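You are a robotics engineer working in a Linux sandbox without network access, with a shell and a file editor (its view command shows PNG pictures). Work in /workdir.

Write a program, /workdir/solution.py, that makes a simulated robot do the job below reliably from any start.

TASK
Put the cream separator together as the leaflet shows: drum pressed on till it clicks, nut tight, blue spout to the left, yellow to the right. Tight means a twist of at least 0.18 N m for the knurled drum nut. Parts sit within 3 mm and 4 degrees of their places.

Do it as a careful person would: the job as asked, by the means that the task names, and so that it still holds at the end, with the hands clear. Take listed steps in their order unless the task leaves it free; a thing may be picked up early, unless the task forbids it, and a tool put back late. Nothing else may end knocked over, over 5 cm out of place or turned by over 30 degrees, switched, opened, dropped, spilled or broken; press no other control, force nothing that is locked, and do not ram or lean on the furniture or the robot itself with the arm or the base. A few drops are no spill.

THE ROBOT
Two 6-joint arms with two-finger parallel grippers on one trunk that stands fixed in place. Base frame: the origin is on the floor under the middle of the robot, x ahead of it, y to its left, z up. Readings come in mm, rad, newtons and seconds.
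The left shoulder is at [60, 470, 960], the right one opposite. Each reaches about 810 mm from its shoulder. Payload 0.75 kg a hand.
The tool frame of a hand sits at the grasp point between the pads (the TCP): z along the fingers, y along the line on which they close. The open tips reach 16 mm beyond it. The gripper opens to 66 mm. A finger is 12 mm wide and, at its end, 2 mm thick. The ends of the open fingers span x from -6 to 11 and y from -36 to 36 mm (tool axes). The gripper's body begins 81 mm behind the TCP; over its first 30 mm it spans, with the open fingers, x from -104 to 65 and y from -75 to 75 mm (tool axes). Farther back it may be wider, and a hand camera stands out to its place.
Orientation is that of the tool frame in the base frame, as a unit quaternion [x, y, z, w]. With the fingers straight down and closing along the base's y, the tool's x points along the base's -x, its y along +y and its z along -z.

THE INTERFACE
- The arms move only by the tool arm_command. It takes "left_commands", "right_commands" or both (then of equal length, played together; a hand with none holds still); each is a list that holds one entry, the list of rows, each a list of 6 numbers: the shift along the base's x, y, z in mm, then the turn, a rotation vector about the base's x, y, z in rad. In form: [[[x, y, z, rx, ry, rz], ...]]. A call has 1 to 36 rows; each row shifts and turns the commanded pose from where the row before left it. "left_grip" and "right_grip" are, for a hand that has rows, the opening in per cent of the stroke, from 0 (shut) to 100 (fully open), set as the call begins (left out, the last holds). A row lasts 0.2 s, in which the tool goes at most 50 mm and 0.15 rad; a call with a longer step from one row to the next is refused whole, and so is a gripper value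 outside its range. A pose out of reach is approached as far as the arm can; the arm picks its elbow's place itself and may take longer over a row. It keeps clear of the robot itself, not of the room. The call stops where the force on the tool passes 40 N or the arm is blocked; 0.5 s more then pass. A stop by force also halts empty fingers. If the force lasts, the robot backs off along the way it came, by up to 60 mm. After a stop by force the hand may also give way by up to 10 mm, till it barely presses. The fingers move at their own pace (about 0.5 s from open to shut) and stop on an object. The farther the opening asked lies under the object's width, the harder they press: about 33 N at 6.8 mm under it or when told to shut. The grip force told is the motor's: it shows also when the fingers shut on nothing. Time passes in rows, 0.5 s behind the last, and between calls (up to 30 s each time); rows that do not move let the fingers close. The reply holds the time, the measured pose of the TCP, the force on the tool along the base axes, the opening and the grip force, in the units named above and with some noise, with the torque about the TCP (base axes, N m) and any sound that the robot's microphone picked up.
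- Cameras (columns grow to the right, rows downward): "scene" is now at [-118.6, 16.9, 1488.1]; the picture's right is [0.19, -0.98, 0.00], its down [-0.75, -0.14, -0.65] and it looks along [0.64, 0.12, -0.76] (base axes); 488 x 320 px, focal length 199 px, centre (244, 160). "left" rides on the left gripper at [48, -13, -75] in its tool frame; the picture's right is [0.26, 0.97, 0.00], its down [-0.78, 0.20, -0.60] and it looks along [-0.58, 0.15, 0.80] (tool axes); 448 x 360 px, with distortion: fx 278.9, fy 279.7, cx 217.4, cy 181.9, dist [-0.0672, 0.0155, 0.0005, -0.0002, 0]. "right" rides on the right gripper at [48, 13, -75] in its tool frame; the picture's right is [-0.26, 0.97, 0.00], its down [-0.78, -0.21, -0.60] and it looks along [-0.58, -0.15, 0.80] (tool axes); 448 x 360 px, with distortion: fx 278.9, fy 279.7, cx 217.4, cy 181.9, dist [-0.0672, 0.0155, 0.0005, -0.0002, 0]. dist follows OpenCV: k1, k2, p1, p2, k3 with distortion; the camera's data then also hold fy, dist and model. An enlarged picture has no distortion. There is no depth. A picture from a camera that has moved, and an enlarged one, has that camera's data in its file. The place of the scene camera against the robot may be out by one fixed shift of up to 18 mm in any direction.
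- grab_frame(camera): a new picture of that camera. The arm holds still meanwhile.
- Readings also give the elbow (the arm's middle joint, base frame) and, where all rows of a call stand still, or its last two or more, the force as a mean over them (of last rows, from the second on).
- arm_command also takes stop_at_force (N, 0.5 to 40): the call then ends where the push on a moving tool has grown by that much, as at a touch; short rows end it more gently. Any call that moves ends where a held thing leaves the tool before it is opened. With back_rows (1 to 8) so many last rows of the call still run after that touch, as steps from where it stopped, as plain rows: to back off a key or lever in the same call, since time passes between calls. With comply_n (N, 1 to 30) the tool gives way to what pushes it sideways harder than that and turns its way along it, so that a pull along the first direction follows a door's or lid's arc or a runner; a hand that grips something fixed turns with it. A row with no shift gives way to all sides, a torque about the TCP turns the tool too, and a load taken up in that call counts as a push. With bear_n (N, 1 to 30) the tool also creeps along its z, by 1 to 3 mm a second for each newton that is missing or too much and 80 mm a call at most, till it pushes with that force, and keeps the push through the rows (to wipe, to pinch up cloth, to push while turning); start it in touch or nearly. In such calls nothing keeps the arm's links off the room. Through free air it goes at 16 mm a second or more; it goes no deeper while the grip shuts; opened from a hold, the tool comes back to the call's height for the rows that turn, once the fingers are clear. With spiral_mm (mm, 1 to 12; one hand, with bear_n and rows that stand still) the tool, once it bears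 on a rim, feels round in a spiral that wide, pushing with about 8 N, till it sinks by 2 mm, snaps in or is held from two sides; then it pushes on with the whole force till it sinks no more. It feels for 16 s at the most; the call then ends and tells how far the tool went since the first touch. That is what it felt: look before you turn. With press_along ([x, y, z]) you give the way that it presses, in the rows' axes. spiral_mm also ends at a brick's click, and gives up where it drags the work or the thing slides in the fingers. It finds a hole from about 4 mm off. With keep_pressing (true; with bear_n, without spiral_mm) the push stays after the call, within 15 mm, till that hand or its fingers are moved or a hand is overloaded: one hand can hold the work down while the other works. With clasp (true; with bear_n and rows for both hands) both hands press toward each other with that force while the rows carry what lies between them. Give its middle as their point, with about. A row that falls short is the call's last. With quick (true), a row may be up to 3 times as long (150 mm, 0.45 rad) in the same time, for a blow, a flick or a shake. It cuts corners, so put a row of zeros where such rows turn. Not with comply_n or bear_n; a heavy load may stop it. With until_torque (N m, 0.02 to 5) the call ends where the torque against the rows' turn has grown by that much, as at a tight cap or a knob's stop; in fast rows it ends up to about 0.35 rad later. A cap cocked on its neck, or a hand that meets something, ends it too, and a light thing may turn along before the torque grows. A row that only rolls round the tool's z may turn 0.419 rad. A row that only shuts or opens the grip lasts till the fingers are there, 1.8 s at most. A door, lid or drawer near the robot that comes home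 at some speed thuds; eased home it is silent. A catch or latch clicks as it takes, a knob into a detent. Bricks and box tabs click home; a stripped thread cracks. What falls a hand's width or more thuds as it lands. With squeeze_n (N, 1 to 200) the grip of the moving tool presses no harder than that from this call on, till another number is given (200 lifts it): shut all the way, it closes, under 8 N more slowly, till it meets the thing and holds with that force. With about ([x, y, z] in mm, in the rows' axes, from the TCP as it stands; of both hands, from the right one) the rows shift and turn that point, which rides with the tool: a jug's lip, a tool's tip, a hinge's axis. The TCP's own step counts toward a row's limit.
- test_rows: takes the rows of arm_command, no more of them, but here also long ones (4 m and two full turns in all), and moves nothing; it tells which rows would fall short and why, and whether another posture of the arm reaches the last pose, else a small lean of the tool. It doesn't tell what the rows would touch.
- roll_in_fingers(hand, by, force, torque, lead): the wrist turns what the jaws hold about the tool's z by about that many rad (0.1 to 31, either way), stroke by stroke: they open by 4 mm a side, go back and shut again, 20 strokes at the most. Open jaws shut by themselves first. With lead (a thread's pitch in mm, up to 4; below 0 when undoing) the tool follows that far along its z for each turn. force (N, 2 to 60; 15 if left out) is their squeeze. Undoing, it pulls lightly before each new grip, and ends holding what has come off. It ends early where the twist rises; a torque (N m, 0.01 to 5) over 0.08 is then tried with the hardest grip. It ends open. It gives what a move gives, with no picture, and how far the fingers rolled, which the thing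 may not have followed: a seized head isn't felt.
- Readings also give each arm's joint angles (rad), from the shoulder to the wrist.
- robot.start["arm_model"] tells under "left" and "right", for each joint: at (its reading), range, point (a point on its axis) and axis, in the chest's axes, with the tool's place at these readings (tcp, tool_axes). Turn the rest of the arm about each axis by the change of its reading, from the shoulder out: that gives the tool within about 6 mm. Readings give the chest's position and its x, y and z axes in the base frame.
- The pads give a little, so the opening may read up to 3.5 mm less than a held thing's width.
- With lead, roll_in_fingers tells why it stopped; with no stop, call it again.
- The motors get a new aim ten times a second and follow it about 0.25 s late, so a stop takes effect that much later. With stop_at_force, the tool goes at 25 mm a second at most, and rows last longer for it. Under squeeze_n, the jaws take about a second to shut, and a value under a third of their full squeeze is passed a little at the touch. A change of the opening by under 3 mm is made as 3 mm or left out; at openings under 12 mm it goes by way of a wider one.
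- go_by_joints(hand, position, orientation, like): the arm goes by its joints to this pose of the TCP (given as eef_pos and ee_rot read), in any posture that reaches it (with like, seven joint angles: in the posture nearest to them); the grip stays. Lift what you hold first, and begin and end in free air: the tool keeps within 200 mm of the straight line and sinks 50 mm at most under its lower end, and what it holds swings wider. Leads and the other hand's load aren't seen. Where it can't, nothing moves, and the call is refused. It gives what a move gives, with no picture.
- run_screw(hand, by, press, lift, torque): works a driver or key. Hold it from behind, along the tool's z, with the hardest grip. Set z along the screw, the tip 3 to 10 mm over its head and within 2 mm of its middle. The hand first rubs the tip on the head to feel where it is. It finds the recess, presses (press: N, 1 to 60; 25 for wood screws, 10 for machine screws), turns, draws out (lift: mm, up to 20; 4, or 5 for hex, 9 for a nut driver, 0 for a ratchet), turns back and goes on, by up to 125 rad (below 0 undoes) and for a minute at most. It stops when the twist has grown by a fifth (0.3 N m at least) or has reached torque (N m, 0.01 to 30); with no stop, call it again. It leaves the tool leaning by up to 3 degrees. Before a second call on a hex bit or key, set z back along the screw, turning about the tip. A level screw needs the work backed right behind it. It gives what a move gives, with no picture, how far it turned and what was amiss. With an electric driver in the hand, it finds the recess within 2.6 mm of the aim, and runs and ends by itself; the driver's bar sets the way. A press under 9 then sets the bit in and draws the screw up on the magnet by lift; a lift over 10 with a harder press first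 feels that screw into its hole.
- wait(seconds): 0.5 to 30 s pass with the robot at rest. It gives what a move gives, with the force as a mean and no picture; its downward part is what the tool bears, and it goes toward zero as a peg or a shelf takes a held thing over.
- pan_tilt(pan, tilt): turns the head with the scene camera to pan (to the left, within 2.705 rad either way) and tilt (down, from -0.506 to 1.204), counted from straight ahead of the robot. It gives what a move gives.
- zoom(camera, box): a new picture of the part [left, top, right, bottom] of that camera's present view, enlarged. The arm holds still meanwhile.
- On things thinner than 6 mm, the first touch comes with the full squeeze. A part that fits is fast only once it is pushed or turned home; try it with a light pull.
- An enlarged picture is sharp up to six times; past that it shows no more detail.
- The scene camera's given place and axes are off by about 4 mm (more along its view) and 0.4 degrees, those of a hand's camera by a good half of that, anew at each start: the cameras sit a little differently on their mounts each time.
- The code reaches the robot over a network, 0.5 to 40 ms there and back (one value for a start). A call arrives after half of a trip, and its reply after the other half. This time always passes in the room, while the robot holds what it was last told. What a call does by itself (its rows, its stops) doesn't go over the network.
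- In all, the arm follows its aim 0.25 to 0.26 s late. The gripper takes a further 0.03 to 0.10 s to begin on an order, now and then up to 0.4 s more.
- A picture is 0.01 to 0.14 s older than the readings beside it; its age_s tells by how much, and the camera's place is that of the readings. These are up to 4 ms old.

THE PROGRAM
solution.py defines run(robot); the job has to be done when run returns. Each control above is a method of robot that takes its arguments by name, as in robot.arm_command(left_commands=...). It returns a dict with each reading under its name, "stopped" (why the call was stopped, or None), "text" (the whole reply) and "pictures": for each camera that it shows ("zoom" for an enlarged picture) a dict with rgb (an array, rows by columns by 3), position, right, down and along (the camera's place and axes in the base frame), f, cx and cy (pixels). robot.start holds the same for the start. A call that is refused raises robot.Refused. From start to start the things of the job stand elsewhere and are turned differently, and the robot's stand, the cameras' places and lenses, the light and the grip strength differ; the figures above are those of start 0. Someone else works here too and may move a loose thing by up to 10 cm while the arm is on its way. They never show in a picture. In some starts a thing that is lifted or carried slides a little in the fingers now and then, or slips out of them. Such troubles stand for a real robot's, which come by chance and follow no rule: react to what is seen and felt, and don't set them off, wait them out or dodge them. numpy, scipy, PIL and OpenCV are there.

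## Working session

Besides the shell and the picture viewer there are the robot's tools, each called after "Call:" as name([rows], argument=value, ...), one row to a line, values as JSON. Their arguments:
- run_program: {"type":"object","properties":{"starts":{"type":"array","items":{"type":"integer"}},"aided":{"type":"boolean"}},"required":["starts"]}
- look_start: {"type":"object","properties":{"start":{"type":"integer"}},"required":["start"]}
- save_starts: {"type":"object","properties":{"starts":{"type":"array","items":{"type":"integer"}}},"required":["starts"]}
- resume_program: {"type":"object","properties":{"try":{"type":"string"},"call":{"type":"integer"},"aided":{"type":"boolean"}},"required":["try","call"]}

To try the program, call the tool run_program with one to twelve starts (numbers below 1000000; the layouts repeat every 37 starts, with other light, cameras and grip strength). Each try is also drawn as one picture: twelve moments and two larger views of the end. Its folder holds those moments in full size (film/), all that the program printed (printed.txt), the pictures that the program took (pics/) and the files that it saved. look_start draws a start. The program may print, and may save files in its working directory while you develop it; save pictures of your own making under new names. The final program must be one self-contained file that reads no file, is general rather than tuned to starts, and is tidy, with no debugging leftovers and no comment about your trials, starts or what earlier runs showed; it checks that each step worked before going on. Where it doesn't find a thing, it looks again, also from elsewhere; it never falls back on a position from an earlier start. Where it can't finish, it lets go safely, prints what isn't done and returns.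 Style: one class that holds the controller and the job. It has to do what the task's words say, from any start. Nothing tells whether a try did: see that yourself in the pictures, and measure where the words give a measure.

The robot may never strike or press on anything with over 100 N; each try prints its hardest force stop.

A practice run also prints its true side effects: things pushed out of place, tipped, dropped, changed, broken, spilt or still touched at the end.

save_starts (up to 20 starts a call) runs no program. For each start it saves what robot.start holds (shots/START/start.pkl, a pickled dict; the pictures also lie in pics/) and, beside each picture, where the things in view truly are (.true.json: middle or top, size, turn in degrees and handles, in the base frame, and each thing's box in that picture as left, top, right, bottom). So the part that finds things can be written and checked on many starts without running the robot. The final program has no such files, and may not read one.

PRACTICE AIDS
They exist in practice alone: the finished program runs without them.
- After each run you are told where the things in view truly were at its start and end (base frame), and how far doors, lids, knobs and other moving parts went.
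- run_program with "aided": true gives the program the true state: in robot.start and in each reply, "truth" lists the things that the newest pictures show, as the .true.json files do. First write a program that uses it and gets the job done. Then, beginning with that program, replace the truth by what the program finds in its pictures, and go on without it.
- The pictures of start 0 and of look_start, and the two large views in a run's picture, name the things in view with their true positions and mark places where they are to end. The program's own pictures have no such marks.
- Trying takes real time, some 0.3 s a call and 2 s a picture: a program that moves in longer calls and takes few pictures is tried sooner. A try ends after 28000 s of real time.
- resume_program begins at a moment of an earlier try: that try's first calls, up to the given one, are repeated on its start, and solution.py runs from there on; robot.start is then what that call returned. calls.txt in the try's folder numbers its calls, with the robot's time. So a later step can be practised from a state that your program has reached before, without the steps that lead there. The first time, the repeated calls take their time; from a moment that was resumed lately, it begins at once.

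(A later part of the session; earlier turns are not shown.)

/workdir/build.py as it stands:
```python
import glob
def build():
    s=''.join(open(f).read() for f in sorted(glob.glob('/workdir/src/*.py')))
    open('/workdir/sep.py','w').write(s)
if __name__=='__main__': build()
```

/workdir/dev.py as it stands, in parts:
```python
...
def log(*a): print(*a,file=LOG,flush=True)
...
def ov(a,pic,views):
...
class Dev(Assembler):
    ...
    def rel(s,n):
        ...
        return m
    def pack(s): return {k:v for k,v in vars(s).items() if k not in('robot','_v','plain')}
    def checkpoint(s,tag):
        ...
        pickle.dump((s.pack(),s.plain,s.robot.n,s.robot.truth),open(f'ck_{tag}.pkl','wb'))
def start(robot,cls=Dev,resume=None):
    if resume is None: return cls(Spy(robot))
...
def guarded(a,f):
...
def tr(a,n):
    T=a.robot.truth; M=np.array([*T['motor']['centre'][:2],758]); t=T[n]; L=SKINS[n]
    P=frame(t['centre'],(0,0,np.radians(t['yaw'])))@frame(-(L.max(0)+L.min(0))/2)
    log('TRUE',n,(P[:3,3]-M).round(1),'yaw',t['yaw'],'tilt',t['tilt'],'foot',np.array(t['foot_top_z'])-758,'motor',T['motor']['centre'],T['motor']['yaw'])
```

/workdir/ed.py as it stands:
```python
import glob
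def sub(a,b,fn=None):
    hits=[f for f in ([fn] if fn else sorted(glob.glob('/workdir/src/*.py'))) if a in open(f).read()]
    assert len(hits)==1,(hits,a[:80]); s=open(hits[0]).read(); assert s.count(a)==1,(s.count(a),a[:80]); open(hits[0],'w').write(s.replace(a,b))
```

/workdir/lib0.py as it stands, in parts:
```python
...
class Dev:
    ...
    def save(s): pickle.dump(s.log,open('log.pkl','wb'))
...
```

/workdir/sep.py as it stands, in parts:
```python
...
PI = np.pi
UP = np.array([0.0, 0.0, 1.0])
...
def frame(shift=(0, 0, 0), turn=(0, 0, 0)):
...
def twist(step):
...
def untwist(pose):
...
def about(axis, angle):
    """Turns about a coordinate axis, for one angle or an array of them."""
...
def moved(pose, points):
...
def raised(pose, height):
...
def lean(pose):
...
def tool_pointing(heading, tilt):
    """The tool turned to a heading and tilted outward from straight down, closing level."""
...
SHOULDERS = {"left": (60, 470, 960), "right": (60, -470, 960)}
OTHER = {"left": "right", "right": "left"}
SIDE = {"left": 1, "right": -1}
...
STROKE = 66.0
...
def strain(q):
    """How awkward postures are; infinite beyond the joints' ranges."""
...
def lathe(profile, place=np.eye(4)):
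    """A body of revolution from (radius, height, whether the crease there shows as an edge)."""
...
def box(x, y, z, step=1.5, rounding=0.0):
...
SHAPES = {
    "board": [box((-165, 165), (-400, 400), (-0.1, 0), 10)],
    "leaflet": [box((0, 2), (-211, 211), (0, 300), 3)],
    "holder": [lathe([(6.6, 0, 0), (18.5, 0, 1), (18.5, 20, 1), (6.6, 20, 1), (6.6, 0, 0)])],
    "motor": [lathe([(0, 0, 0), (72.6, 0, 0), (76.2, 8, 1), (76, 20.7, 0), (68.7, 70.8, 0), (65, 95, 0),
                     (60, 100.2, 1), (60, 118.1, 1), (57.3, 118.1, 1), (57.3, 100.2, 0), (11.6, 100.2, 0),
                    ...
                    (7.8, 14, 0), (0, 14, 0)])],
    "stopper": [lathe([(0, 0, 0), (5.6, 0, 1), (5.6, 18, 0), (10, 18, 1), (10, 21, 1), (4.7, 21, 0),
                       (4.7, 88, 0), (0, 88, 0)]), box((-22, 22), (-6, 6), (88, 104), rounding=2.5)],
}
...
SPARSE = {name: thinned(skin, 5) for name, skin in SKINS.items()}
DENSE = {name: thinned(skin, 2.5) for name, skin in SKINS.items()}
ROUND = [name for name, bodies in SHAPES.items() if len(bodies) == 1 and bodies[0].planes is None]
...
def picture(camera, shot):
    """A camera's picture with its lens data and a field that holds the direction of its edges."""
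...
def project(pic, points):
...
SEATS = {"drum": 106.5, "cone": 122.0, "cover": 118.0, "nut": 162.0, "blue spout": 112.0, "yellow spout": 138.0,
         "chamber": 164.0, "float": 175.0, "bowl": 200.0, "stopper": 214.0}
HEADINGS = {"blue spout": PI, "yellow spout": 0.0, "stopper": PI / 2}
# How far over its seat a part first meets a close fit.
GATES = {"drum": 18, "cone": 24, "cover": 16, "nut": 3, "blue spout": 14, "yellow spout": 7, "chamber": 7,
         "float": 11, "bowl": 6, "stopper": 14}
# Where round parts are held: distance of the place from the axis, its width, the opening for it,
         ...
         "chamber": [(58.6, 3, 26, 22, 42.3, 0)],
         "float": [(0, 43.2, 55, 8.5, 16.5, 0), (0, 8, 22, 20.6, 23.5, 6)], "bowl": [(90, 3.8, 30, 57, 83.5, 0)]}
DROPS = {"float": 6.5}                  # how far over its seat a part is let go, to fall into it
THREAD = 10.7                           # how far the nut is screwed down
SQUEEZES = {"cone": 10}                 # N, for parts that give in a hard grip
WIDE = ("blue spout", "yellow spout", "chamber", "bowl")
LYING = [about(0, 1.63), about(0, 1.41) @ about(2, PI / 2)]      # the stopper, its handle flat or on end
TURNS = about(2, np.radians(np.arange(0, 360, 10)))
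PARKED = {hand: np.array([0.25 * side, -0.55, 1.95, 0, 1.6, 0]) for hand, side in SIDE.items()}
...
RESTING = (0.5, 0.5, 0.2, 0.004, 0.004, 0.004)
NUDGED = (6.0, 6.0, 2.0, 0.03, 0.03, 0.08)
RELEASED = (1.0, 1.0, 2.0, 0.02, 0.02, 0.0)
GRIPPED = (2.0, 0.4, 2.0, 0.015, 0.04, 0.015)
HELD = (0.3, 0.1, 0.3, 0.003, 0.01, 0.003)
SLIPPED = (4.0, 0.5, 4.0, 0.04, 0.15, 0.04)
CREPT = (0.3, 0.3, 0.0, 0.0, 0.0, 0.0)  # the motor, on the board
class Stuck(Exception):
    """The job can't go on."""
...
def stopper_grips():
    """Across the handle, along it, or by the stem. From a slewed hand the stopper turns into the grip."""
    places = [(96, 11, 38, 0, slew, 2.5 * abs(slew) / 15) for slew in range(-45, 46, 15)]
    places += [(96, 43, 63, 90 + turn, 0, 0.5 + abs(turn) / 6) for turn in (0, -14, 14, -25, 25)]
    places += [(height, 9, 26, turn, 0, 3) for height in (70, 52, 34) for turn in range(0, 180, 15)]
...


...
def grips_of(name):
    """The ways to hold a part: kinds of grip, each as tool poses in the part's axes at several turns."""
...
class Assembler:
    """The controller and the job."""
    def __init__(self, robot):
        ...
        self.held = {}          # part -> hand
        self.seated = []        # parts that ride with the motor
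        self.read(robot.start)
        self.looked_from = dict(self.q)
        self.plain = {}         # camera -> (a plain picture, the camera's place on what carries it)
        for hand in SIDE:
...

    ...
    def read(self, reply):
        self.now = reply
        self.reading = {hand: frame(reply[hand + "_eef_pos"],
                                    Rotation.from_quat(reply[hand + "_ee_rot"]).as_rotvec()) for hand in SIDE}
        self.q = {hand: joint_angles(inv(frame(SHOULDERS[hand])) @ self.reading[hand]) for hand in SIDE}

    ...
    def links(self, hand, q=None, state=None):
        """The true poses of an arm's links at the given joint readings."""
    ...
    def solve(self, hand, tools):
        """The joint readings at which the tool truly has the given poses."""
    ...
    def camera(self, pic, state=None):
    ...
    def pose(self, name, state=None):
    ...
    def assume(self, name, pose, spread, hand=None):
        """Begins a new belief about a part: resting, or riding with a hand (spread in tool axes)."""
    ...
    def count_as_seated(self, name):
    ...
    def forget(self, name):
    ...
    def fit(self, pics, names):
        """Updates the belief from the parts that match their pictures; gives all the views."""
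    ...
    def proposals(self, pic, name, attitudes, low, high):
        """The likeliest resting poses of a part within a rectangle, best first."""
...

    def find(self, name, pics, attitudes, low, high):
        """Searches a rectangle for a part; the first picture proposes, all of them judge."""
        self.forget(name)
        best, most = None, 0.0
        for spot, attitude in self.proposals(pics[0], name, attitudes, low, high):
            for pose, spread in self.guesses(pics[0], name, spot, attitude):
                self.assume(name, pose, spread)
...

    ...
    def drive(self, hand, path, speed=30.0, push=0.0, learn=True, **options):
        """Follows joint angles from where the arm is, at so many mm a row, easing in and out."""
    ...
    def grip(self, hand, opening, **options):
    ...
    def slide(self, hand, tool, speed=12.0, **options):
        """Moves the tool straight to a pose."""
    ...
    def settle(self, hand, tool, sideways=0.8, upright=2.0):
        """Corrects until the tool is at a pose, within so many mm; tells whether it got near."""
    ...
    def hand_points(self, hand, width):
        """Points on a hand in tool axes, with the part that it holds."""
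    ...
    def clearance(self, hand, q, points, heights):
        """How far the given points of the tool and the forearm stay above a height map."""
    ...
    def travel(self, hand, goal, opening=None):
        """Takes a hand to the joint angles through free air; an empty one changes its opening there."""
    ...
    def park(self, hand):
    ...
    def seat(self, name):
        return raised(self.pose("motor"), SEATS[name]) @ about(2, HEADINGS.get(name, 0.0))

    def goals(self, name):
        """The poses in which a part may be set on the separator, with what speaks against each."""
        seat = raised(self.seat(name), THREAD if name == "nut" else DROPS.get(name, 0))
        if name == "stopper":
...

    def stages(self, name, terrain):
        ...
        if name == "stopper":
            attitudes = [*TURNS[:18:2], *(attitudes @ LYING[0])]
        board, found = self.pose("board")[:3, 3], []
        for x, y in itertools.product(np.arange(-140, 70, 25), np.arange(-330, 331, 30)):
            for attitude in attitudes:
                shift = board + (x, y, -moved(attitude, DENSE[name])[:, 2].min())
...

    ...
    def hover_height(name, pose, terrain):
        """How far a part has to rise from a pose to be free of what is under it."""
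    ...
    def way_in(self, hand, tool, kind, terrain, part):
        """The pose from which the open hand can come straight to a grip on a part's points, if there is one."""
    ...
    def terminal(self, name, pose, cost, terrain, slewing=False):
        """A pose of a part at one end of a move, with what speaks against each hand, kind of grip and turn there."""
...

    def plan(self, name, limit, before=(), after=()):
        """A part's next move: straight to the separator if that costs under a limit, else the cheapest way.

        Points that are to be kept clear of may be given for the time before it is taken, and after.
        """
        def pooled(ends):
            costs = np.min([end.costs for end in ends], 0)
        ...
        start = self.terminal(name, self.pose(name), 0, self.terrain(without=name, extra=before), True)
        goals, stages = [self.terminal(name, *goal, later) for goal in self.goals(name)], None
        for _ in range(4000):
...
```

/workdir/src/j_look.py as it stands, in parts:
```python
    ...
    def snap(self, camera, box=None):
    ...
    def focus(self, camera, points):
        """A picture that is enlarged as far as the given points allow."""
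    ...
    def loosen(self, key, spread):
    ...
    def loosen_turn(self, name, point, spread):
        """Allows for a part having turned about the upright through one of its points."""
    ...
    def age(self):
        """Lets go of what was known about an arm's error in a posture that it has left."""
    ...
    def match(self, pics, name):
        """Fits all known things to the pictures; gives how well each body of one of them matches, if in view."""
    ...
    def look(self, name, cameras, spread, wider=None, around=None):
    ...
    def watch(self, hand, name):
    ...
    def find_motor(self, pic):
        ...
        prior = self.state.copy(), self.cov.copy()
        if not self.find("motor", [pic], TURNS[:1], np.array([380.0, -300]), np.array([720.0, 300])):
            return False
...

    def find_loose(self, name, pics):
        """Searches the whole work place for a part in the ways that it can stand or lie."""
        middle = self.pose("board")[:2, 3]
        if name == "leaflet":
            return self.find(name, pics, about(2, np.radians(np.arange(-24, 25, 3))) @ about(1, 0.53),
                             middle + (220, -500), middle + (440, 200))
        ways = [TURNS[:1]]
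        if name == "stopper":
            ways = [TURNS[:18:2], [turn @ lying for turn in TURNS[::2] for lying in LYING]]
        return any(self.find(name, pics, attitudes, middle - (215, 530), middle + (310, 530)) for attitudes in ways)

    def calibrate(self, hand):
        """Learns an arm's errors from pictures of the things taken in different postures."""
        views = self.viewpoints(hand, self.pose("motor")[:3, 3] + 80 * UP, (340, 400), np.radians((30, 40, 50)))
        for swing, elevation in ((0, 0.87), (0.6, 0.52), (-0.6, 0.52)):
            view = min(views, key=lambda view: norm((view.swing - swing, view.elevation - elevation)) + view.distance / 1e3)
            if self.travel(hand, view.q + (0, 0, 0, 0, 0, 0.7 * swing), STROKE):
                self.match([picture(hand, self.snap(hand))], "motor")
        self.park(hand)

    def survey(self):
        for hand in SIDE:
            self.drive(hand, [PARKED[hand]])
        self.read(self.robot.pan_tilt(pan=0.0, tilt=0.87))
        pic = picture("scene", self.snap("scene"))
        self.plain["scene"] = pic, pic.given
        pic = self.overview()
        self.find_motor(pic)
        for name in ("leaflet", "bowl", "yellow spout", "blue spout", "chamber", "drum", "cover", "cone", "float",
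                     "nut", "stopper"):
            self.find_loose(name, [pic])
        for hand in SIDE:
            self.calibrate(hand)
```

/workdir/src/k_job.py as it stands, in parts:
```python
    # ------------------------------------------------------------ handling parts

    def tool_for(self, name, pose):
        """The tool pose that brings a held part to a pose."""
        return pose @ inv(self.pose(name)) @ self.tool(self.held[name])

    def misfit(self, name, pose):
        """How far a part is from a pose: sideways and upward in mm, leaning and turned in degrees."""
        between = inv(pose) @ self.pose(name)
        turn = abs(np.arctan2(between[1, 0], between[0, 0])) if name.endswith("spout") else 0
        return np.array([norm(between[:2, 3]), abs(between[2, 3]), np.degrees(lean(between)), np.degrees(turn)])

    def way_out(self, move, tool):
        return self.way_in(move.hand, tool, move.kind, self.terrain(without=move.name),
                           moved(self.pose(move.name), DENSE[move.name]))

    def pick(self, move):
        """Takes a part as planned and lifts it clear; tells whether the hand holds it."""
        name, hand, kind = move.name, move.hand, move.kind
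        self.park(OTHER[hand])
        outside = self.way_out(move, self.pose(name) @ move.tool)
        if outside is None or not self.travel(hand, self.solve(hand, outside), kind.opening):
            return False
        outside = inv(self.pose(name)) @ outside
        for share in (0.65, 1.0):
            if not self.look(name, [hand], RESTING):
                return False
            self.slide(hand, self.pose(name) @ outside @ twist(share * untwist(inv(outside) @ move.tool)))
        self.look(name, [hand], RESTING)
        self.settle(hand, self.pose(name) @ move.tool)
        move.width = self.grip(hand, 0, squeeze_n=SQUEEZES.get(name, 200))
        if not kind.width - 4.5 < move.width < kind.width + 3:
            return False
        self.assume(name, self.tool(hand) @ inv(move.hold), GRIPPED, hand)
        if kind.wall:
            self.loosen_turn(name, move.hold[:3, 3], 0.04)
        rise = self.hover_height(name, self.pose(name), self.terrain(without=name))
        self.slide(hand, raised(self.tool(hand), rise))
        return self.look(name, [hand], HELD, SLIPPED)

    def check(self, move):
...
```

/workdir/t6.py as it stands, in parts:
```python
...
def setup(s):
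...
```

```bash
cd /workdir; python - <<'E'
from ed import sub
sub('''[lathe([(0, 0, 0), (5.6, 0, 1), (5.6, 18, 0), (10, 18, 1), (10, 21, 1), (4.7, 21, 0),
                       (4.7, 88, 0), (0, 88, 0)]), box((-22, 22), (-6, 6), (88, 104), rounding=2.5)]''','''[lathe([(0, 0, 0), (5.7, 0, 1), (5.7, 20, 0), (10, 20, 1), (10, 23, 1), (4.7, 23, 0),
                       (4.7, 87, 0), (0, 87, 0)]), box((-22, 22), (-5.8, 5.8), (87, 104.2), rounding=2.5)]''')
sub('"float": 175.0','"float": 176.0')
sub('''HEADINGS = {''','''GUIDES = {"cone": "drum", "cover": "drum", "nut": "drum", "yellow spout": "blue spout", "chamber": "yellow spout",
          "float": "chamber", "bowl": "chamber", "stopper": "bowl"}     # what centres a part, if not the motor
HEADINGS = {''')
sub('"float": 11, "bowl": 6, "stopper": 14}','"float": 4, "bowl": 6, "stopper": 13}')
sub('(0, 43.2, 55, 8.5, 16.5, 0), (0, 8, 22, 20.6, 23.5, 6)','(0, 43.2, 57, 9, 16, 0), (0, 8, 22, 20.2, 23.1, 6)')
sub('DROPS = {"float": 6.5} ','DROPS = {"float": 8.5} ')
sub('''TURNS = about(2''','''TIPPED = {"drum": [1.96], "cone": [1.99], "cover": [1.88], "nut": [PI / 2], "float": [PI / 2]}
DIRECT = 11.0                           # the cost up to which a part goes to its seat in one move
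FIT = (2.2, 2.0, 2.8, 2.5)              # what a seated part may be off: mm sideways and upward, lean and turn
TURNS = about(2''')
sub('''places = [(96, 11, 38, 0, slew, 2.5 * abs(slew) / 15) for slew in range(-45, 46, 15)]
    places += [(96, 43, 63, 90 + turn,''','''places = [(96, 12, 38, 0, slew, 2.5 * abs(slew) / 15) for slew in range(-45, 46, 15)]
    places += [(96, 44, 64, 90 + turn,''')
sub('''        self.seated = []        # parts that ride with the motor
''','''        self.seated = []        # parts that ride with the motor
        self.facing = 0.0       # how far the separator's left and right are turned from the robot's
        self.clicks = 0
''')
sub('''        self.now = reply
''','''        self.now = reply
        self.clicks += any(sound in str(reply.get("heard")) for sound in ("snap", "click"))
''')
# find: several groups of attitudes
sub('''    def find(self, name, pics, attitudes, low, high):
        """Searches a rectangle for a part; the first picture proposes, all of them judge."""
        self.forget(name)
        best, most = None, 0.0
        for spot, attitude in self.proposals(pics[0], name, attitudes, low, high):
''','''    def find(self, name, pics, ways, low, high):
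        """Searches a rectangle for a part in groups of attitudes; the first picture proposes, all judge."""
        self.forget(name)
        best, most = None, 0.0
        for spot, attitude in [entry for way in ways for entry in self.proposals(pics[0], name, way, low, high)]:
''')
sub('self.find("motor", [pic], TURNS[:1], np','self.find("motor", [pic], [TURNS[:1]], np')
# plan
sub('''        return raised(self.pose("motor"), SEATS[name]) @ about(2, HEADINGS.get(name, 0.0))
''','''        """A part's place, halfway between the motor's axis and that of the part which takes it."""
        guide = GUIDES[name] if GUIDES.get(name) in self.seated else "motor"
        middle = (self.pose("motor") + self.pose(guide))[:2, 3] / 2
        return frame((*middle, self.pose("motor")[2, 3] + SEATS[name]), (0, 0, HEADINGS.get(name, 0) + self.facing))

    def rest(self, name):
        """Where a part comes to rest when it is set on: the nut stays at the top of its thread."""
        return raised(self.seat(name), THREAD * (name == "nut"))
''')
sub('''seat = raised(self.seat(name), THREAD if name == "nut" else DROPS.get(name, 0))''','''seat = raised(self.rest(name), DROPS.get(name, 0))''')
sub('''            attitudes = [*TURNS[:18:2], *(attitudes @ LYING[0])]
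''','''            attitudes = [*TURNS[:18:2], *(attitudes @ LYING[0])]
        elif lean(self.pose(name)) > 0.8:
            attitudes = [*attitudes, *(TURNS[::3] @ frame(turn=untwist(self.pose(name))[3:]))]
''')
sub('''    def plan(self, name, limit, before=(), after=()):''','''    def plan(self, name, limit, before=(), after=(), whim=0.0):''')
sub('''        Points that are to be kept clear of may be given for the time before it is taken, and after.
''','''        Points that are to be kept clear of may be given for the time before it is taken, and after.
        A whim adds chance to the costs, so that a move which failed isn't tried in the same way again.
''')
sub('''        goals, stages = [self.terminal(''','''        start.costs += whim * self.random.random(start.costs.shape[:2] + (1,))
        goals, stages = [self.terminal(''')
E
python - <<'E'
s=open('/workdir/src/j_look.py').read()
i=s.index('    def find_loose(')
s=s[:i]+'''    def find_loose(self, name, pics):
        """Searches the whole work place for a part in the ways that it can stand or lie."""
        middle = self.pose("board")[:2, 3]
        if name == "leaflet":
            return self.find(name, pics, [about(2, np.radians(np.arange(-24, 25, 3))) @ about(1, 0.53)],
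                             middle + (220, -500), middle + (440, 200))
        ways = [TURNS[:1]]
        if name == "stopper":
            ways = [TURNS[:18:2]] + [TURNS[::2] @ lying for lying in LYING]
        elif name in self.handled:
            ways += [TURNS[::2] @ about(0, tilt) for tilt in TIPPED.get(name, [])]
        return self.find(name, pics, ways, middle - (215, 530), middle + (310, 530))

    def search_for(self, name, overview):
        """Looks for a part with the hands' cameras, from one place after another."""
        middle = self.pose("board")[:3, 3]
        for spot, hand in itertools.product(((170, 0, 0), (0, 250, 0), (0, -250, 0), (-100, 0, 0)), SIDE):
            views = self.viewpoints(hand, middle + spot, (380, 460), np.radians((35, 45, 55)))
            view = min(views, key=lambda view: strain(view.q) - 2 * view.elevation, default=None)
            if view and self.travel(hand, view.q, STROKE):
                pic = picture(hand, self.snap(hand))
                self.match([pic], "motor")
                found = self.find_loose(name, [pic, overview])
                self.park(hand)
                if found:
                    return True
        return False

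    def astray(self, overview):
        """The loose things whose places are unknown, or which the picture doesn't show there."""
        self.age()
        views = self.fit([overview], [name for name in self.anchor if name != "leaflet"])
        return [name for name in ("motor", *BY_SIZE) if name not in self.seated and (
            name not in self.anchor or any(view.quality < 0.3 and len(view.points) > 20 for view in views
                                           if view.body is SHAPES[name][0]))]

    def take_stock(self):
        """Looks over the work place and finds anew whatever has been moved."""
        if not self.astray(self.overview()):
            return
        for hand in SIDE:
            self.park(hand)
        overview = self.overview()
        lost = self.astray(overview)
        if "motor" in lost:
            lost.remove("motor")
            self.loosen("motor", (50, 50, 0, 0, 0, 0))
            self.match([overview], "motor")
        for name in lost:
            self.forget(name)
        for name in [name for name in lost if not self.find_loose(name, [overview])]:
            self.search_for(name, overview)

    def calibrate(self, hand):
        """Learns an arm's errors from pictures of the things taken in different postures."""
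        views = self.viewpoints(hand, self.pose("motor")[:3, 3] + 80 * UP, (340, 400), np.radians((30, 40, 50)))
        for swing, elevation in ((0, 0.87), (0.6, 0.52), (-0.6, 0.52)):
            view = min(views, default=None,
                       key=lambda view: norm((view.swing - swing, view.elevation - elevation)) + view.distance / 1e3)
            if view and self.travel(hand, view.q + (0, 0, 0, 0, 0, 0.7 * swing), STROKE):
                self.match([picture(hand, self.snap(hand))], "motor")
        self.park(hand)

    def survey(self):
        """Finds the motor and the things around it, and learns the arms' errors."""
        for hand in SIDE:
            self.drive(hand, [PARKED[hand]])
        for pan, tilt in ((0.0, 0.87), (0.12, 0.8), (-0.12, 0.8)):
            self.read(self.robot.pan_tilt(pan=pan, tilt=tilt))
            pic = picture("scene", self.snap("scene"))
            self.plain["scene"] = pic, pic.given
            overview = self.overview()
            if self.find_motor(overview):
                break
        else:
            raise Stuck("the motor was not found")
        for name in ("leaflet", *BY_SIZE):
            self.find_loose(name, [overview])
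        for hand in SIDE:
            self.calibrate(hand)

    def motor_heading(self):
        """How far the motor is turned from facing the robot, by the side edges of its dark label."""
        angles, heights = np.meshgrid(np.radians(np.arange(-55, 55.1, 0.25)), np.arange(36, 67, 2.0))
        radii = np.interp(heights, *SHAPES["motor"][0].profile[2:6, ::-1].T)
        points = moved(self.pose("motor"), np.stack([-radii * np.cos(angles), -radii * np.sin(angles), heights], -1))
        pic = self.focus("scene", points[[0, -1]].reshape(-1, 3))
        pixels = project(pic, moved(inv(self.camera(pic)), points)).astype(np.float32)
        slope = np.gradient(np.median(cv2.remap(pic.tones[..., 0], pixels, None, cv2.INTER_LINEAR), 0))
        first, last = angles[0, slope.argmin()], angles[0, slope.argmax()]
        return (first + last) / 2 if abs(last - first - LABEL_WIDTH) < 0.06 else 0.0

'''
open('/workdir/src/j_look.py','w').write(s)
s=open('/workdir/src/k_job.py').read()
open('/workdir/src/k_job.py','w').write('''    # ------------------------------------------------------------ handling parts

    def tool_for(self, name, pose):
        """The tool pose that brings a held part to a pose."""
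        return pose @ inv(self.pose(name)) @ self.tool(self.held[name])

    def misfit(self, name, pose):
        """How far a part is from a pose: sideways and upward in mm, leaning and turned in degrees."""
        between = inv(pose) @ self.pose(name)
        turn = abs(np.arctan2(between[1, 0], between[0, 0])) if name.endswith("spout") else 0
        return np.array([norm(between[:2, 3]), abs(between[2, 3]), np.degrees(lean(between)), np.degrees(turn)])

    def holds(self, move):
        return max(move.kind.width - 4.5, 0.9) < self.now[move.hand + "_gripper_width"] < move.kind.width + 3

    def way_out(self, move, tool):
        part = moved(self.pose(move.name), DENSE[move.name]) if move.name in self.anchor else np.zeros((1, 3))
        return self.way_in(move.hand, tool, move.kind, self.terrain(without=move.name), part)

    def approach(self, move):
        """Brings the open hand to the planned grip, by sight; fails if the part isn't where it was."""
        name, hand = move.name, move.hand
        self.park(OTHER[hand])
        outside = self.way_out(move, move.start @ move.tool)
        if outside is None or not self.travel(hand, self.solve(hand, outside), move.kind.opening):
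            return False
        outside = inv(move.start) @ outside
        for share in (0.65, 1.0):
            if not self.look(name, [hand], RESTING, NUDGED):
                self.forget(name)
                return False
            if self.misfit(name, move.start)[0] > 9:
                return False
            self.slide(hand, self.pose(name) @ outside @ twist(share * untwist(inv(outside) @ move.tool)))
        self.look(name, [hand], RESTING)
        return self.settle(hand, self.pose(name) @ move.tool)

    def pick(self, move):
        """Grips a part and lifts it clear; tells whether the hand holds it."""
        name, hand = move.name, move.hand
        self.handled.add(name)
        self.grip(hand, 0, squeeze_n=SQUEEZES.get(name, 200))
        if not self.holds(move):
            return False
        self.assume(name, self.tool(hand) @ inv(move.hold), GRIPPED, hand)
        move.start = self.pose(name)
        if move.kind.wall:
            self.loosen_turn(name, move.hold[:3, 3], 0.04)
        self.slide(hand, raised(self.tool(hand), self.hover_height(name, move.start, self.terrain(without=name))))
        return self.holds(move) and self.look(name, [hand], HELD, SLIPPED)

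    def check(self, move):
        """Measures a held part against its goal; tells whether the hand still has it."""
        self.loosen("motor", CREPT)
        cameras = ["scene", *SIDE] if move.final else ["scene", move.hand]
        return self.holds(move) and self.look(move.name, cameras, HELD, SLIPPED, moved(move.goal, SPARSE[move.name]))

    def target(self, move):
        """The goal of a move, which on the separator follows what was last seen of that."""
        if move.final:
            move.goal[:2, 3] = self.seat(move.name)[:2, 3]
        return move.goal

    def align(self, move, height, near):
        """Brings the held part to within some mm of the line over its goal, by sight."""
        for _ in range(4):
            self.settle(move.hand, self.tool_for(move.name, raised(self.target(move), height)), near, 2.5)
            if not self.check(move):
                return False
            misfit = self.misfit(move.name, raised(self.target(move), height)) / (near + 0.3, 4, 1.8, 1.5)
            if misfit.max() < 1:
                break
        return misfit.max() < 2.5

    def bring(self, move):
        """Carries a held part to just over its goal."""
        name, hand = move.name, move.hand
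        rise = self.hover_height(name, move.goal, self.terrain(without=name))
        for _ in range(2):
            if self.travel(hand, self.solve(hand, self.tool_for(name, raised(move.goal, rise)))):
                break
            if not self.holds(move):
                return False
        else:
            return False
        if not move.final:
            return self.align(move, rise, 4.0)
        self.watch(OTHER[hand], name)
        return rise < GATES[name] + 13 or self.align(move, rise, 2.0)

    def lower(self, move):
        """Lowers a held part on to its goal; tells whether it got all the way down."""
        for push in (0,) if move.name in DROPS and move.final else (4, 9):
            self.slide(move.hand, self.tool_for(move.name, self.target(move)), 5.0, push=push, learn=False)
            if not self.check(move):
                return False
            if self.pose(move.name)[2, 3] < move.goal[2, 3] + (2.0 if move.final and push else 3.5):
                return True
        return False

    def press(self, move):
        """Pushes the held part down, harder and harder, until it clicks."""
        for push in range(12, 62, 6):
            if self.clicks or self.now["stopped"] or self.now[move.hand + "_contact_force"][2] > 34:
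                break
            self.slide(move.hand, self.tool_for(move.name, move.goal), push=push, learn=False)
        return self.clicks > 0

    def insert(self, move):
        """Fits a held part into its seat, lifting it and aiming anew if it jams."""
        self.clicks = 0
        for _ in range(3):
            if not self.align(move, GATES[move.name] + 5, 0.8):
                return False
            if self.lower(move):
                home = move.name != "drum" or self.press(move)
                self.slide(move.hand, self.tool_for(move.name, move.goal), learn=False)
                self.settle(move.hand, self.tool_for(move.name, self.target(move)), 0.7, 2.5)
                return home
            if not self.holds(move):
                break
            self.slide(move.hand, raised(self.tool(move.hand), 8))
        return False

    def put_back(self, move):
        """Returns a held part to where it was taken."""
        name, hand = move.name, move.hand
        move.goal, move.final = move.start, False
        rise = self.hover_height(name, move.goal, self.terrain(without=name))
        for tool in (self.tool_for(name, move.goal), move.goal @ move.hold):
            if self.holds(move) and self.travel(hand, self.solve(hand, raised(tool, rise))):
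                self.slide(hand, tool, 5.0, push=3, learn=False)
                return

    def release(self, move):
        """Lets go of whatever the hand grips, and draws it back."""
        name, hand, opening = move.name, move.hand, move.kind.opening
        if name in self.held and self.holds(move):
            self.assume(name, raised(self.pose(name), -DROPS.get(name, 0) * move.final), RELEASED)
            self.loosen_turn(name, np.zeros(3), 0.0 if name in ROUND else 0.02)
        else:
            self.forget(name)
        if self.grip(hand, opening, squeeze_n=200) < opening - 5:
            self.grip(hand, move.kind.width + 1)
            self.slide(hand, raised(self.tool(hand), 6))
            self.grip(hand, opening)
        outside = self.way_out(move, self.tool(hand))
        self.slide(hand, raised(self.tool(hand), 35) if outside is None else outside)

    def transfer(self, move):
        """Carries out a planned move; whether or not that works, the hand ends empty."""
        name = move.name
        if not self.approach(move):
            return False
        self.move = move
        done = self.pick(move) and self.bring(move) and (self.insert(move) if move.final else self.lower(move))
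        if not done and name in self.held:
            self.put_back(move)
        self.release(move)
        self.move = None
        cameras = ["scene", *SIDE] if move.final else ["scene", move.hand]
        if name in self.anchor and not self.look(name, cameras, RESTING, NUDGED):
            self.forget(name)
        return done and name in self.anchor

    def put_on(self, name):
        """Sets a part on the separator, by way of the board if it has to be taken anew."""
        limit, failures = DIRECT, 0
        for _ in range(9):
            self.take_stock()
            if name not in self.anchor:
                raise Stuck(f"the {name} was not found")
            move = self.plan(name, limit, whim=2.0 * failures)
            if move is None:
                raise Stuck(f"no hand can bring the {name} to its place")
            if not self.transfer(move):
                failures += 1
            elif not move.final:
                limit = move.cost + 5
            elif (self.misfit(name, self.rest(name)) < FIT).all():
                self.count_as_seated(name)
                return
        raise Stuck(f"the {name} could not be seated")

    def free_stopper(self):
        """Moves the stopper aside if the finished stack would bar the way to it."""
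        self.take_stock()
        if "stopper" in self.anchor:
            stack = [moved(self.seat(name), DENSE[name]) for name in list(SEATS)[len(self.seated):-1]]
            late = self.plan("stopper", DIRECT, stack, stack)
            if late is None or late.cost > DIRECT + 6:
                early = self.plan("stopper", 0, (), stack)
                if early and (late is None or early.cost + 6 < late.cost):
                    self.transfer(early)

    # ------------------------------------------------------------ the nut

    def widest_stroke(self):
        """The hand, the grip and the headings, clockwise, that turn the nut farthest in one go."""
        terrain, seat, found = self.terrain(without="nut"), self.seat("nut"), []
        for hand, kind in itertools.product(SIDE, grips_of("nut")[4:10]):
            points = self.hand_points(hand, kind.opening)[::3]
            headings = np.arctan2(*(seat[:2, 3] - SHOULDERS[hand][:2])[::-1]) + np.radians(np.arange(90, -91, -5))
            low, high = (self.solve(hand, frame(seat[:3, 3] + rise * UP) @ about(2, headings) @ kind.tools[0])
                         for rise in (0, 12))
            good = [max(strain(a), strain(b)) < 4.5 and self.clearance(hand, a, points, terrain.narrow) > 0
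                    for a, b in zip(low, high)]
            runs = [[i for i, _ in run] for fine, run in itertools.groupby(enumerate(good), lambda e: e[1]) if fine]
            if runs:
                found.append(Record(name="nut", hand=hand, kind=kind, headings=headings[max(runs, key=len)]))
        return max(found, key=lambda stroke: len(stroke.headings) - stroke.kind.cost, default=None)

    def arc(self, stroke):
        """Joint angles that take a hand round the nut."""
        place = frame(self.pose("nut")[:3, 3] + UP)
        return list(self.solve(stroke.hand, place @ about(2, stroke.headings) @ stroke.kind.tools[0]))

    def sight_nut(self, hand):
        """Measures the nut and the drum under it; gives how far the nut has still to go down."""
        self.loosen("motor", CREPT)
        if not self.look("nut", [hand], (0.1, 0.1, 0.6, 0.003, 0.003, 0), NUDGED,
                         moved(self.pose("cover"), SPARSE["cover"])):
            self.look("nut", ["scene", hand], RESTING, NUDGED)
        return self.pose("nut")[2, 3] - self.seat("nut")[2, 3]

    def turn_nut(self, stroke, steps, squeeze, torque):
        """Grips the nut, turns it through some steps of the arc and goes back; tells whether it resisted."""
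        hand, path = stroke.hand, self.arc(stroke)[:steps + 1]
        self.settle(hand, self.links(hand, path[0])[5], 1.2, 1.8)
        self.grip(hand, 0, squeeze_n=squeeze)
        resisted = False
        if self.holds(stroke):
            self.drive(hand, path[1:], push=2, learn=False, until_torque=torque)
            resisted = "torque" in str(self.now["stopped"])
        self.grip(hand, stroke.kind.opening)
        self.sight_nut(hand)
        reached = int(np.argmin(norm(np.array(path) - self.q[hand], axis=1)))
        self.drive(hand, self.arc(stroke)[reached::-1])
        return resisted

    def tighten(self):
        """Runs the nut down with a light grip, and twists it tight with a firm one."""
        stroke = self.widest_stroke()
        if stroke is None:
            raise Stuck("no hand can turn the nut")
        hand, middle = stroke.hand, len(stroke.headings) // 2
        self.park(OTHER[hand])
        outside = self.way_out(stroke, self.links(hand, self.arc(stroke)[middle])[5])
        if outside is None or not self.travel(hand, self.solve(hand, outside), stroke.kind.opening):
            raise Stuck("no hand can get at the nut")
        self.sight_nut(hand)
        self.slide(hand, self.links(hand, self.arc(stroke)[middle])[5])
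        self.drive(hand, self.arc(stroke)[middle::-1])
        sweep, turned, turned_low, tight = stroke.headings[0] - stroke.headings[-1], 0.0, 0.0, False
        while not tight and turned < 2 * THREAD / PITCH * 2 * PI:
            left = self.sight_nut(hand)
            if left > 2.0:
                self.turn_nut(stroke, len(stroke.headings), 8, 0.35)
            else:
                tight = (self.turn_nut(stroke, len(stroke.headings), 200, TIGHT)
                         and self.turn_nut(stroke, 6, 200, TIGHT) or turned_low > 3 * PI)
                turned_low += sweep * (left < 1.0)
            turned += sweep
        self.drive(hand, self.arc(stroke)[:middle + 1])
        outside = self.way_out(stroke, self.tool(hand))
        self.slide(hand, raised(self.tool(hand), 35) if outside is None else outside)
        if not tight:
            raise Stuck("the nut did not go down its thread")

    # ------------------------------------------------------------ the whole job

    def inspect(self):
        """Measures the parts on the outside of the stack once more."""
        self.watch("left", "yellow spout")
        for name in (*WIDE, "stopper"):
            self.look(name, ["scene", "left"], RELEASED)
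            if (self.misfit(name, self.seat(name)) > (3, 3, 4, 4)).any():
                raise Stuck(f"the {name} has shifted from its place")

    def run(self):
        try:
            self.survey()
            for name in SEATS:
                if name in ("drum", "blue spout"):
                    self.free_stopper()
                self.put_on(name)
                if name == "nut":
                    self.tighten()
                    for hand in SIDE:
                        self.park(hand)
                    heading = self.motor_heading()
                    self.facing = heading - np.clip(heading / 2, -0.03, 0.03)
            self.inspect()
            print("The separator is put together.")
        except (Stuck, self.robot.Refused) as trouble:
            print(f"Not done: {trouble}. Still loose: {', '.join(n for n in SEATS if n not in self.seated) or 'none'}.")
            if self.move:
                if self.move.name in self.held:
                    self.put_back(self.move)
                self.release(self.move)
        for hand in SIDE:
            self.park(hand)


def run(robot):
    Assembler(robot).run()
''')
from ed import sub
sub('''        self.clicks = 0
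        self.read(robot.start)''','''        self.handled = set()    # parts that may have fallen over
        self.move = None        # the move during which a hand grips something
        self.clicks = 0
        self.read(robot.start)''')
sub('''THREAD = 10.7                           # how far the nut is screwed down
''','''THREAD, PITCH = 10.7, 1.75              # how far the nut is screwed down, in all and with each turn
TIGHT = 0.22                            # N m
LABEL_WIDTH = 1.05                      # the angle that the label spans on the motor
''')
sub('''WIDE = (''','''BY_SIZE = ("bowl", "yellow spout", "blue spout", "chamber", "drum", "cover", "cone", "float", "nut", "stopper")
WIDE = (''')
E
python build.py; cat > t6b.py <<'E'
from t6 import *
class A(Assembler):
    def take_stock(a): pass
    def transfer(a,m): a.out+=' ['+desc(a,m)+str((m.goal-a.pose('motor'))[:2,3].round())+']'; a.assume(m.name,m.goal,[0]*6)
for s in map(int,sys.argv[1:]):
    a=setup(s); a.__class__=A; t0=time.time(); a.out=f'{s}: '
    for n in SEATS:
        if n in('drum','blue spout'): a.free_stopper()
        a.out+=' '+n[:3]+':'; lim=DIRECT
        for k in range(3):
            m=a.plan(n,lim)
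            if m is None: a.out+='NONE'; break
            a.out+=desc(a,m)+('' if m.final else '>')
            if m.final: break
            a.assume(n,m.goal,[0]*6); lim=m.cost+5
        a.assume(n,a.seat(n),[0]*6); a.count_as_seated(n)
    print(a.out,'%.0fs'%(time.time()-t0),flush=True)
E
export OMP_NUM_THREADS=1; (timeout 560 python t6b.py 22 1 17 5 2 3 4 6 7 8 9 10 11 12 13 14 15 18 > /tmp/a.txt 2>&1 &  timeout 560 python t6b.py 34 25 16 0 19 20 21 23 24 26 27 28 29 30 31 32 33 35 36 > /tmp/b.txt 2>&1; wait); cat /tmp/a.txt /tmp/b.txt | sed -E 's/ (con|cov|nut|cha):[^ ]*c[0-9]( |$)/ /g;s/ (con|cov|nut|cha):[^ ]*c[0-9]( |$)/ /g'
```

```text
22:  dru:L14/23c1 blu:R3/0c9>L3/23c0 yel:R50/38c3 flo:L43/30c2 bow:L4/30c1 sto:NONE 6s
1:  [L9/30-75c15@57[-140.  270.]] dru:R14/15c0 blu:R3/0c1 yel:R50/8c0 flo:L43/0c8>R43/15c0 bow:L4/15c8>R4/8c0 sto:R12/45c1 3s
17:  dru:L14/15c0 blu:R3/0c8>L3/8c0 yel:L3/45c2 flo:L43/23c1 bow:L4/23c0 sto:L9/42c20LY@46>L44/26-68c4 7s
5:  [L44/60c19[-190.  300.]] dru:R14/23c0 blu:R3/30c3 yel:R3/15c2 flo:L43/0c8>R43/23c0 bow:L4/0c8>R4/23c0 sto:R44/45c1 3s
2:  [R44/45c17[ -15. -330.]] dru:R14/30c1 blu:R3/0c9>R3/23c0 yel:R50/30c2 flo:L43/38c2 bow:L4/38c1 sto:R44/60c3 3s
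3:  dru:R14/23c0 blu:R3/8c1 yel:R3/0c1 flo:L43/53c3 bow:L4/45c3 sto:L12/52c12>R12/45c2 4s
4:  dru:R14/30c1 blu:R3/0c9>R3/23c0 yel:R50/30c2 flo:L43/38c2 bow:L4/38c2 sto:L44/60c5 2s
6:  dru:R14/30c1 blu:R3/0c9>R3/23c0 yel:R50/30c2 flo:L43/0c8>R43/30c0 bow:L4/8c9>R4/30c1 sto:L12/52c13>R44/52c2 5s
7:  [L12/45c12[-190.  300.]] dru:R14/23c0 blu:R3/30c3 yel:R50/23c1 flo:L43/0c8>R43/23c0 bow:L4/0c8>R4/23c0 sto:R44/52c2 4s
8:  [L12/23c11[-90. 150.]] dru:R14/30c1 blu:R3/0c9>R3/23c0 yel:R3/23c2 flo:L43/38c2 bow:L4/38c2 sto:R12/60c2 4s
9:  dru:R14/30c1 blu:R3/23c2 yel:R3/23c2 flo:L43/38c2 bow:L4/38c2 sto:L12/68c5 1s
10:  dru:R14/30c1 blu:R3/0c9>R3/23c0 yel:R50/30c2 flo:L43/38c2 bow:L4/38c2 sto:R44/53c16>R44/52c3 5s
11:  dru:R14/30c1 blu:R3/0c9>R3/23c0 yel:R50/30c1 flo:L43/38c2 bow:L4/38c2 sto:L44/52c7 1s
12:  dru:R14/30c1 blu:R3/0c9>R3/23c0 yel:R50/30c2 flo:L43/38c2 bow:L4/38c2 sto:L12/68c8s30 3s
13:  [L12/38c13[-140.   60.]] dru:R14/30c1 blu:R3/0c9>R3/23c0 yel:R50/30c2 flo:L43/38c2 bow:L4/38c1 sto:R44/60c3 4s
14:  [L44/52c17[-190. -180.]] dru:R14/23c1 blu:R3/0c9>R3/23c0 yel:R50/30c2 flo:L43/38c2 bow:L4/38c1 sto:R12/60c3 3s
15:  [L12/45c13[-90.  90.]] dru:R14/30c1 blu:R3/0c9>R3/23c0 yel:R50/30c2 flo:L43/38c2 bow:L4/38c1 sto:R12/60c2 3s
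18:  dru:R14/30c1 blu:R3/0c9>R3/23c0 yel:R50/30c2 flo:L43/38c2 bow:L4/38c1 sto:L12/68c4 2s
34:  dru:R14/23c0 blu:R3/8c1 yel:R3/0c1 flo:L43/45c3 bow:L4/45c3 sto:NONE 6s
25:  [R9/30c17LY@42[-115. -330.]] dru:R14/15c0 blu:R3/0c1 yel:R50/8c0 flo:R43/38c1 bow:L4/0c8>R4/8c0 sto:R44/26-68c3 5s
16:  [R12/60c21s-30[-190. -180.]] dru:L14/30c1 blu:R3/8c9>L3/23c0 yel:R50/0c9>L50/30c1 flo:L43/30c1 bow:L4/30c1 sto:L12/68c4 4s
0:  dru:L14/38c1 blu:R3/0c9>L3/38c1 yel:R3/45c3 flo:L43/38c2 bow:L4/38c1 sto:L44/60c7 2s
19:  dru:L14/30c1 blu:R3/8c8>L3/23c0 yel:R50/0c9>L50/30c1 flo:L43/30c1 bow:L4/30c1 sto:L12/68c8s-15 2s
20:  dru:R14/45c2 blu:R3/15c10>R3/45c2 yel:R3/45c4 flo:L43/0c10>R43/45c2 bow:L4/8c10>R4/45c3 sto:L12/45c15>R44/68c6 6s
21:  dru:R14/30c1 blu:R3/0c9>R3/23c0 yel:R50/30c2 flo:L43/38c2 bow:L4/38c2 sto:L12/68c9s30 4s
23:  dru:R14/30c1 blu:R3/0c9>R3/23c0 yel:R3/23c2 flo:L43/38c2 bow:L4/38c1 sto:L44/60c5 2s
24:  dru:L14/23c1 blu:R3/0c9>L3/23c0 yel:R3/30c3 flo:L43/30c2 bow:L4/30c1 sto:L12/60c5s15 2s
26:  dru:R14/30c1 blu:R3/0c9>R3/23c0 yel:R3/23c2 flo:L43/38c2 bow:L4/38c2 sto:L44/60c5 3s
27:  dru:R14/30c1 blu:R3/0c9>R3/23c0 yel:R50/30c2 flo:L43/38c2 bow:L4/38c2 sto:L12/60c16s15>R12/60c2 4s
28:  dru:R14/30c1 blu:R3/0c9>R3/23c0 yel:R50/30c2 flo:L43/0c8>R43/30c0 bow:L4/0c9>R4/30c1 sto:L44/45c17>R44/52c2 5s
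29:  dru:R14/8c0 blu:R3/0c1 yel:R3/0c1 flo:L43/38c2 bow:L4/38c2 sto:L44/68c6 3s
30:  dru:R14/15c0 blu:R3/0c1 yel:R50/8c0 flo:L43/0c8>R43/15c0 bow:L4/8c8>R4/8c0 sto:L44/52c15>R44/38c1 4s
31:  [R12/38c12[ -15. -330.]] dru:R14/30c1 blu:R3/0c9>R3/23c0 yel:R50/30c1 flo:L43/38c2 bow:L4/38c1 sto:R12/60c2 3s
32:  dru:L14/23c1 blu:R3/0c9>L3/23c0 yel:R50/38c2 flo:L43/30c2 bow:L4/30c1 sto:L44/60c3 2s
33:  dru:R14/30c1 blu:R3/0c9>R3/23c0 yel:R50/30c2 flo:L43/0c8>R43/30c0 bow:L4/0c9>R4/30c1 sto:L44/52c14>R44/52c2 5s
35:  [R44/38c15[ -15. -300.]] dru:R14/23c0 blu:R3/8c1 yel:R3/8c1 flo:L43/52c3 bow:L4/45c3 sto:R12/52c2 3s
36:  dru:R14/30c1 blu:R3/0c9>R3/23c0 yel:R50/30c2 flo:L43/38c2 bow:L4/38c2 sto:L12/68c5 3s
```

```bash
cd /workdir; cat > t8.py <<'E'
from t6 import *
n='stopper'
for s in map(int,sys.argv[1:]):
    a=setup(s); P=a.pose(n); c=moved(P,np.array([0,0,96.])); D=moved(P,DENSE[n])
    print(s,'at',c.round(),'rel',(c-a.pose('motor')[:3,3]).round()[:2],'yaw',np.degrees(untwist(P)[5]).round(),'d',[int(norm(c[:2]-SHOULDERS[h][:2])) for h in SIDE],'bowl',(a.pose('bowl')[:2,3]-c[:2]).round())
    T=a.terrain(without=n)
    for h in SIDE:
        hd=np.degrees(np.arctan2(*(c[:2]-SHOULDERS[h][:2])[::-1])); print(h,'heading',hd.round(),'handle rel',((np.degrees(untwist(P)[5])-hd+90)%180-90).round())
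        for height,depth in((96,8),(96,3.5),(75,3.5),(60,8)):
          for tilt in np.arange(37.5,91,7.5):
            row=''
            for sw in np.arange(-40,41,5):
                tool=frame((*c[:2],P[2,3]+height))@tool_pointing(np.radians(hd+sw),np.radians(tilt))@frame((-3.5,0,depth-16))
                st=max(strain(a.solve(h,tool)),strain(a.solve(h,raised(tool,15))))
                if st==np.inf: row+='.'; continue
                ch='t'
                for op,cc in((26,'a'),(30,'b'),(38,'c'),(50,'d'),(64,'e')):
                    if a.way_in(h,tool,Record(opening=op),T,np.zeros((1,3))) is not None: ch=cc.upper() if a.way_in(h,tool,Record(opening=op),T,D) is not None else (cc if ch.islower() else ch)
                row+=ch
            if row.strip('.t'): print('  ',height,depth,tilt,row)
E
OMP_NUM_THREADS=1 python t8.py 22 34
```

```text
22 at [652.  24. 846.] rel [137.  -1.] yaw 83.0 d [741, 771] bowl [-42. 318.]
left heading -37.0 handle rel -60.0
   96 8 52.5 ....cattttttt....
   96 8 60.0 ...Dctt...tttt...
   96 3.5 45.0 .......att.......
   96 3.5 52.5 ....cattttttt....
   96 3.5 60.0 ...Dcat...tttt...
right heading 40.0 handle rel 43.0
34 at [642. -44. 846.] rel [127.  31.] yaw 153.0 d [776, 721] bowl [-91. 204.]
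left heading -41.0 handle rel 14.0
right heading 36.0 handle rel -63.0
   96 3.5 45.0 ...tEEtttttttt...
   96 3.5 52.5 .ttttttttttttttb.
   96 3.5 60.0 .ttttt.....ttttb.
```

```bash
cd /workdir; python - <<'E'
from ed import sub
sub('''places = [(96, 12, 38, 0, slew, 2.5 * abs(slew) / 15) for slew in range(-45, 46, 15)]''','''places = [(96, 12, 36 + 0.4 * abs(slew), 0, slew, abs(slew) / 5) for slew in range(-48, 49, 8)]''')
E
export OMP_NUM_THREADS=1; (timeout 560 python t6b.py 22 12 21 16 5 > /tmp/a.txt 2>&1 &  timeout 560 python t6b.py 34 19 24 27 1 > /tmp/b.txt 2>&1; wait); cat /tmp/a.txt /tmp/b.txt | sed -E 's/ (con|cov|nut|cha):[^ ]*c[0-9]( |$)/ /g;s/ (con|cov|nut|cha):[^ ]*c[0-9]( |$)/ /g'
python - <<'E'
s=open('/workdir/dev.py').read()
s=s.replace('''    def pack(s):''','''    def transfer(s,m):
        s.checkpoint(m.name[:3]+str(s.robot.n)); r=super().transfer(m); log('TRANSFER',m.name,r,s.misfit(m.name,s.rest(m.name)) if m.name in s.anchor and m.final else ''); tr(s,m.name); return r
    def motor_heading(s):
        r=super().motor_heading(); log('HEADING %.1f'%np.degrees(r)); tr(s,'nut'); return r
    def turn_nut(s,st,*a):
        r=super().turn_nut(st,*a); T=s.robot.truth
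        log('STROKE',a,r,s.rel('nut'),*([f"{n} {T[n]['centre']} y{T[n]['yaw']}" for n in('nut','motor')] if 'nut' in T else [])); return r
    def tighten(s): s.checkpoint('tighten'); return super().tighten()
    def astray(s,p):
        r=super().astray(p)
        if r: log(f' {s.robot.n} ASTRAY',r,[(v.name[:3],round(v.quality,2),len(v.points)) for v in s._v if v.name in r]); os.makedirs('ov',exist_ok=True); Image.fromarray(ov(s,p,s._v)).save(f'ov/{s.robot.n:04d}_astray.jpg',quality=85)
        return r
    def pack(s):''')
s=s.replace('''def start(robot''','''def _wrap(k):
    def f(s,*a,**kw):
        r=getattr(Assembler,k)(s,*a,**kw)
        if not r or k in('press',): log(f' {s.robot.n} {k.upper()}',r)
        return r
    setattr(Dev,k,f)
for k in('approach','pick','bring','align','lower','press','insert','put_back','search_for','watch','travel','settle'): _wrap(k)
def start(robot''')
s=s.replace('''    T=a.robot.truth; M=''','''    T=a.robot.truth
    if n not in T or 'motor' not in T: return
    M=''')
open('/workdir/dev.py','w').write(s)
E
cat > solution.py <<'E'
import sys; sys.path.insert(0,'/workdir')
from dev import *
def run(robot): guarded(start(robot),lambda a:a.run())
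E
cp solution.py full.py; python build.py
```

```text
22:  [L12/60c21s32[-40. 240.]] dru:L14/23c1 blu:R3/0c9>L3/23c0 yel:R50/38c3 flo:L43/30c2 bow:L4/30c1 sto:L12/60c2 4s
12:  dru:R14/30c1 blu:R3/0c9>R3/23c0 yel:R50/30c2 flo:L43/38c2 bow:L4/38c2 sto:L12/68c8s24 6s
21:  dru:R14/30c1 blu:R3/0c9>R3/23c0 yel:R50/30c2 flo:L43/38c2 bow:L4/38c2 sto:L12/68c8s24 3s
16:  [R12/60c21s-24[ -90. -180.]] dru:L14/30c1 blu:R3/8c9>L3/23c0 yel:R50/0c9>L50/30c1 flo:L43/30c1 bow:L4/30c1 sto:L12/68c3 4s
5:  [L44/60c19[-165.  300.]] dru:R14/23c0 blu:R3/30c3 yel:R3/15c2 flo:L43/8c8>R43/23c0 bow:L4/0c8>R4/23c0 sto:R44/52c2 3s
34:  [R12/45c22s40[-140.  -30.]] dru:R14/23c0 blu:R3/8c1 yel:R3/0c1 flo:L43/45c3 bow:L4/45c3 sto:R12/52c2 3s
19:  dru:L14/30c1 blu:R3/8c8>L3/23c0 yel:R50/0c9>L50/30c0 flo:L43/30c1 bow:L4/30c1 sto:L12/68c8s-16 2s
24:  dru:L14/23c1 blu:R3/0c9>L3/23c0 yel:R3/30c3 flo:L43/30c2 bow:L4/30c1 sto:L12/60c4s8 2s
27:  dru:R14/30c1 blu:R3/0c9>R3/23c0 yel:R50/30c2 flo:L43/38c2 bow:L4/38c2 sto:L12/68c5s8 2s
1:  [L9/30-75c16@57[-165.  270.]] dru:R14/15c0 blu:R3/0c1 yel:R50/8c0 flo:L43/8c8>R43/15c0 bow:L4/15c8>R4/8c0 sto:R12/52c2 4s
```

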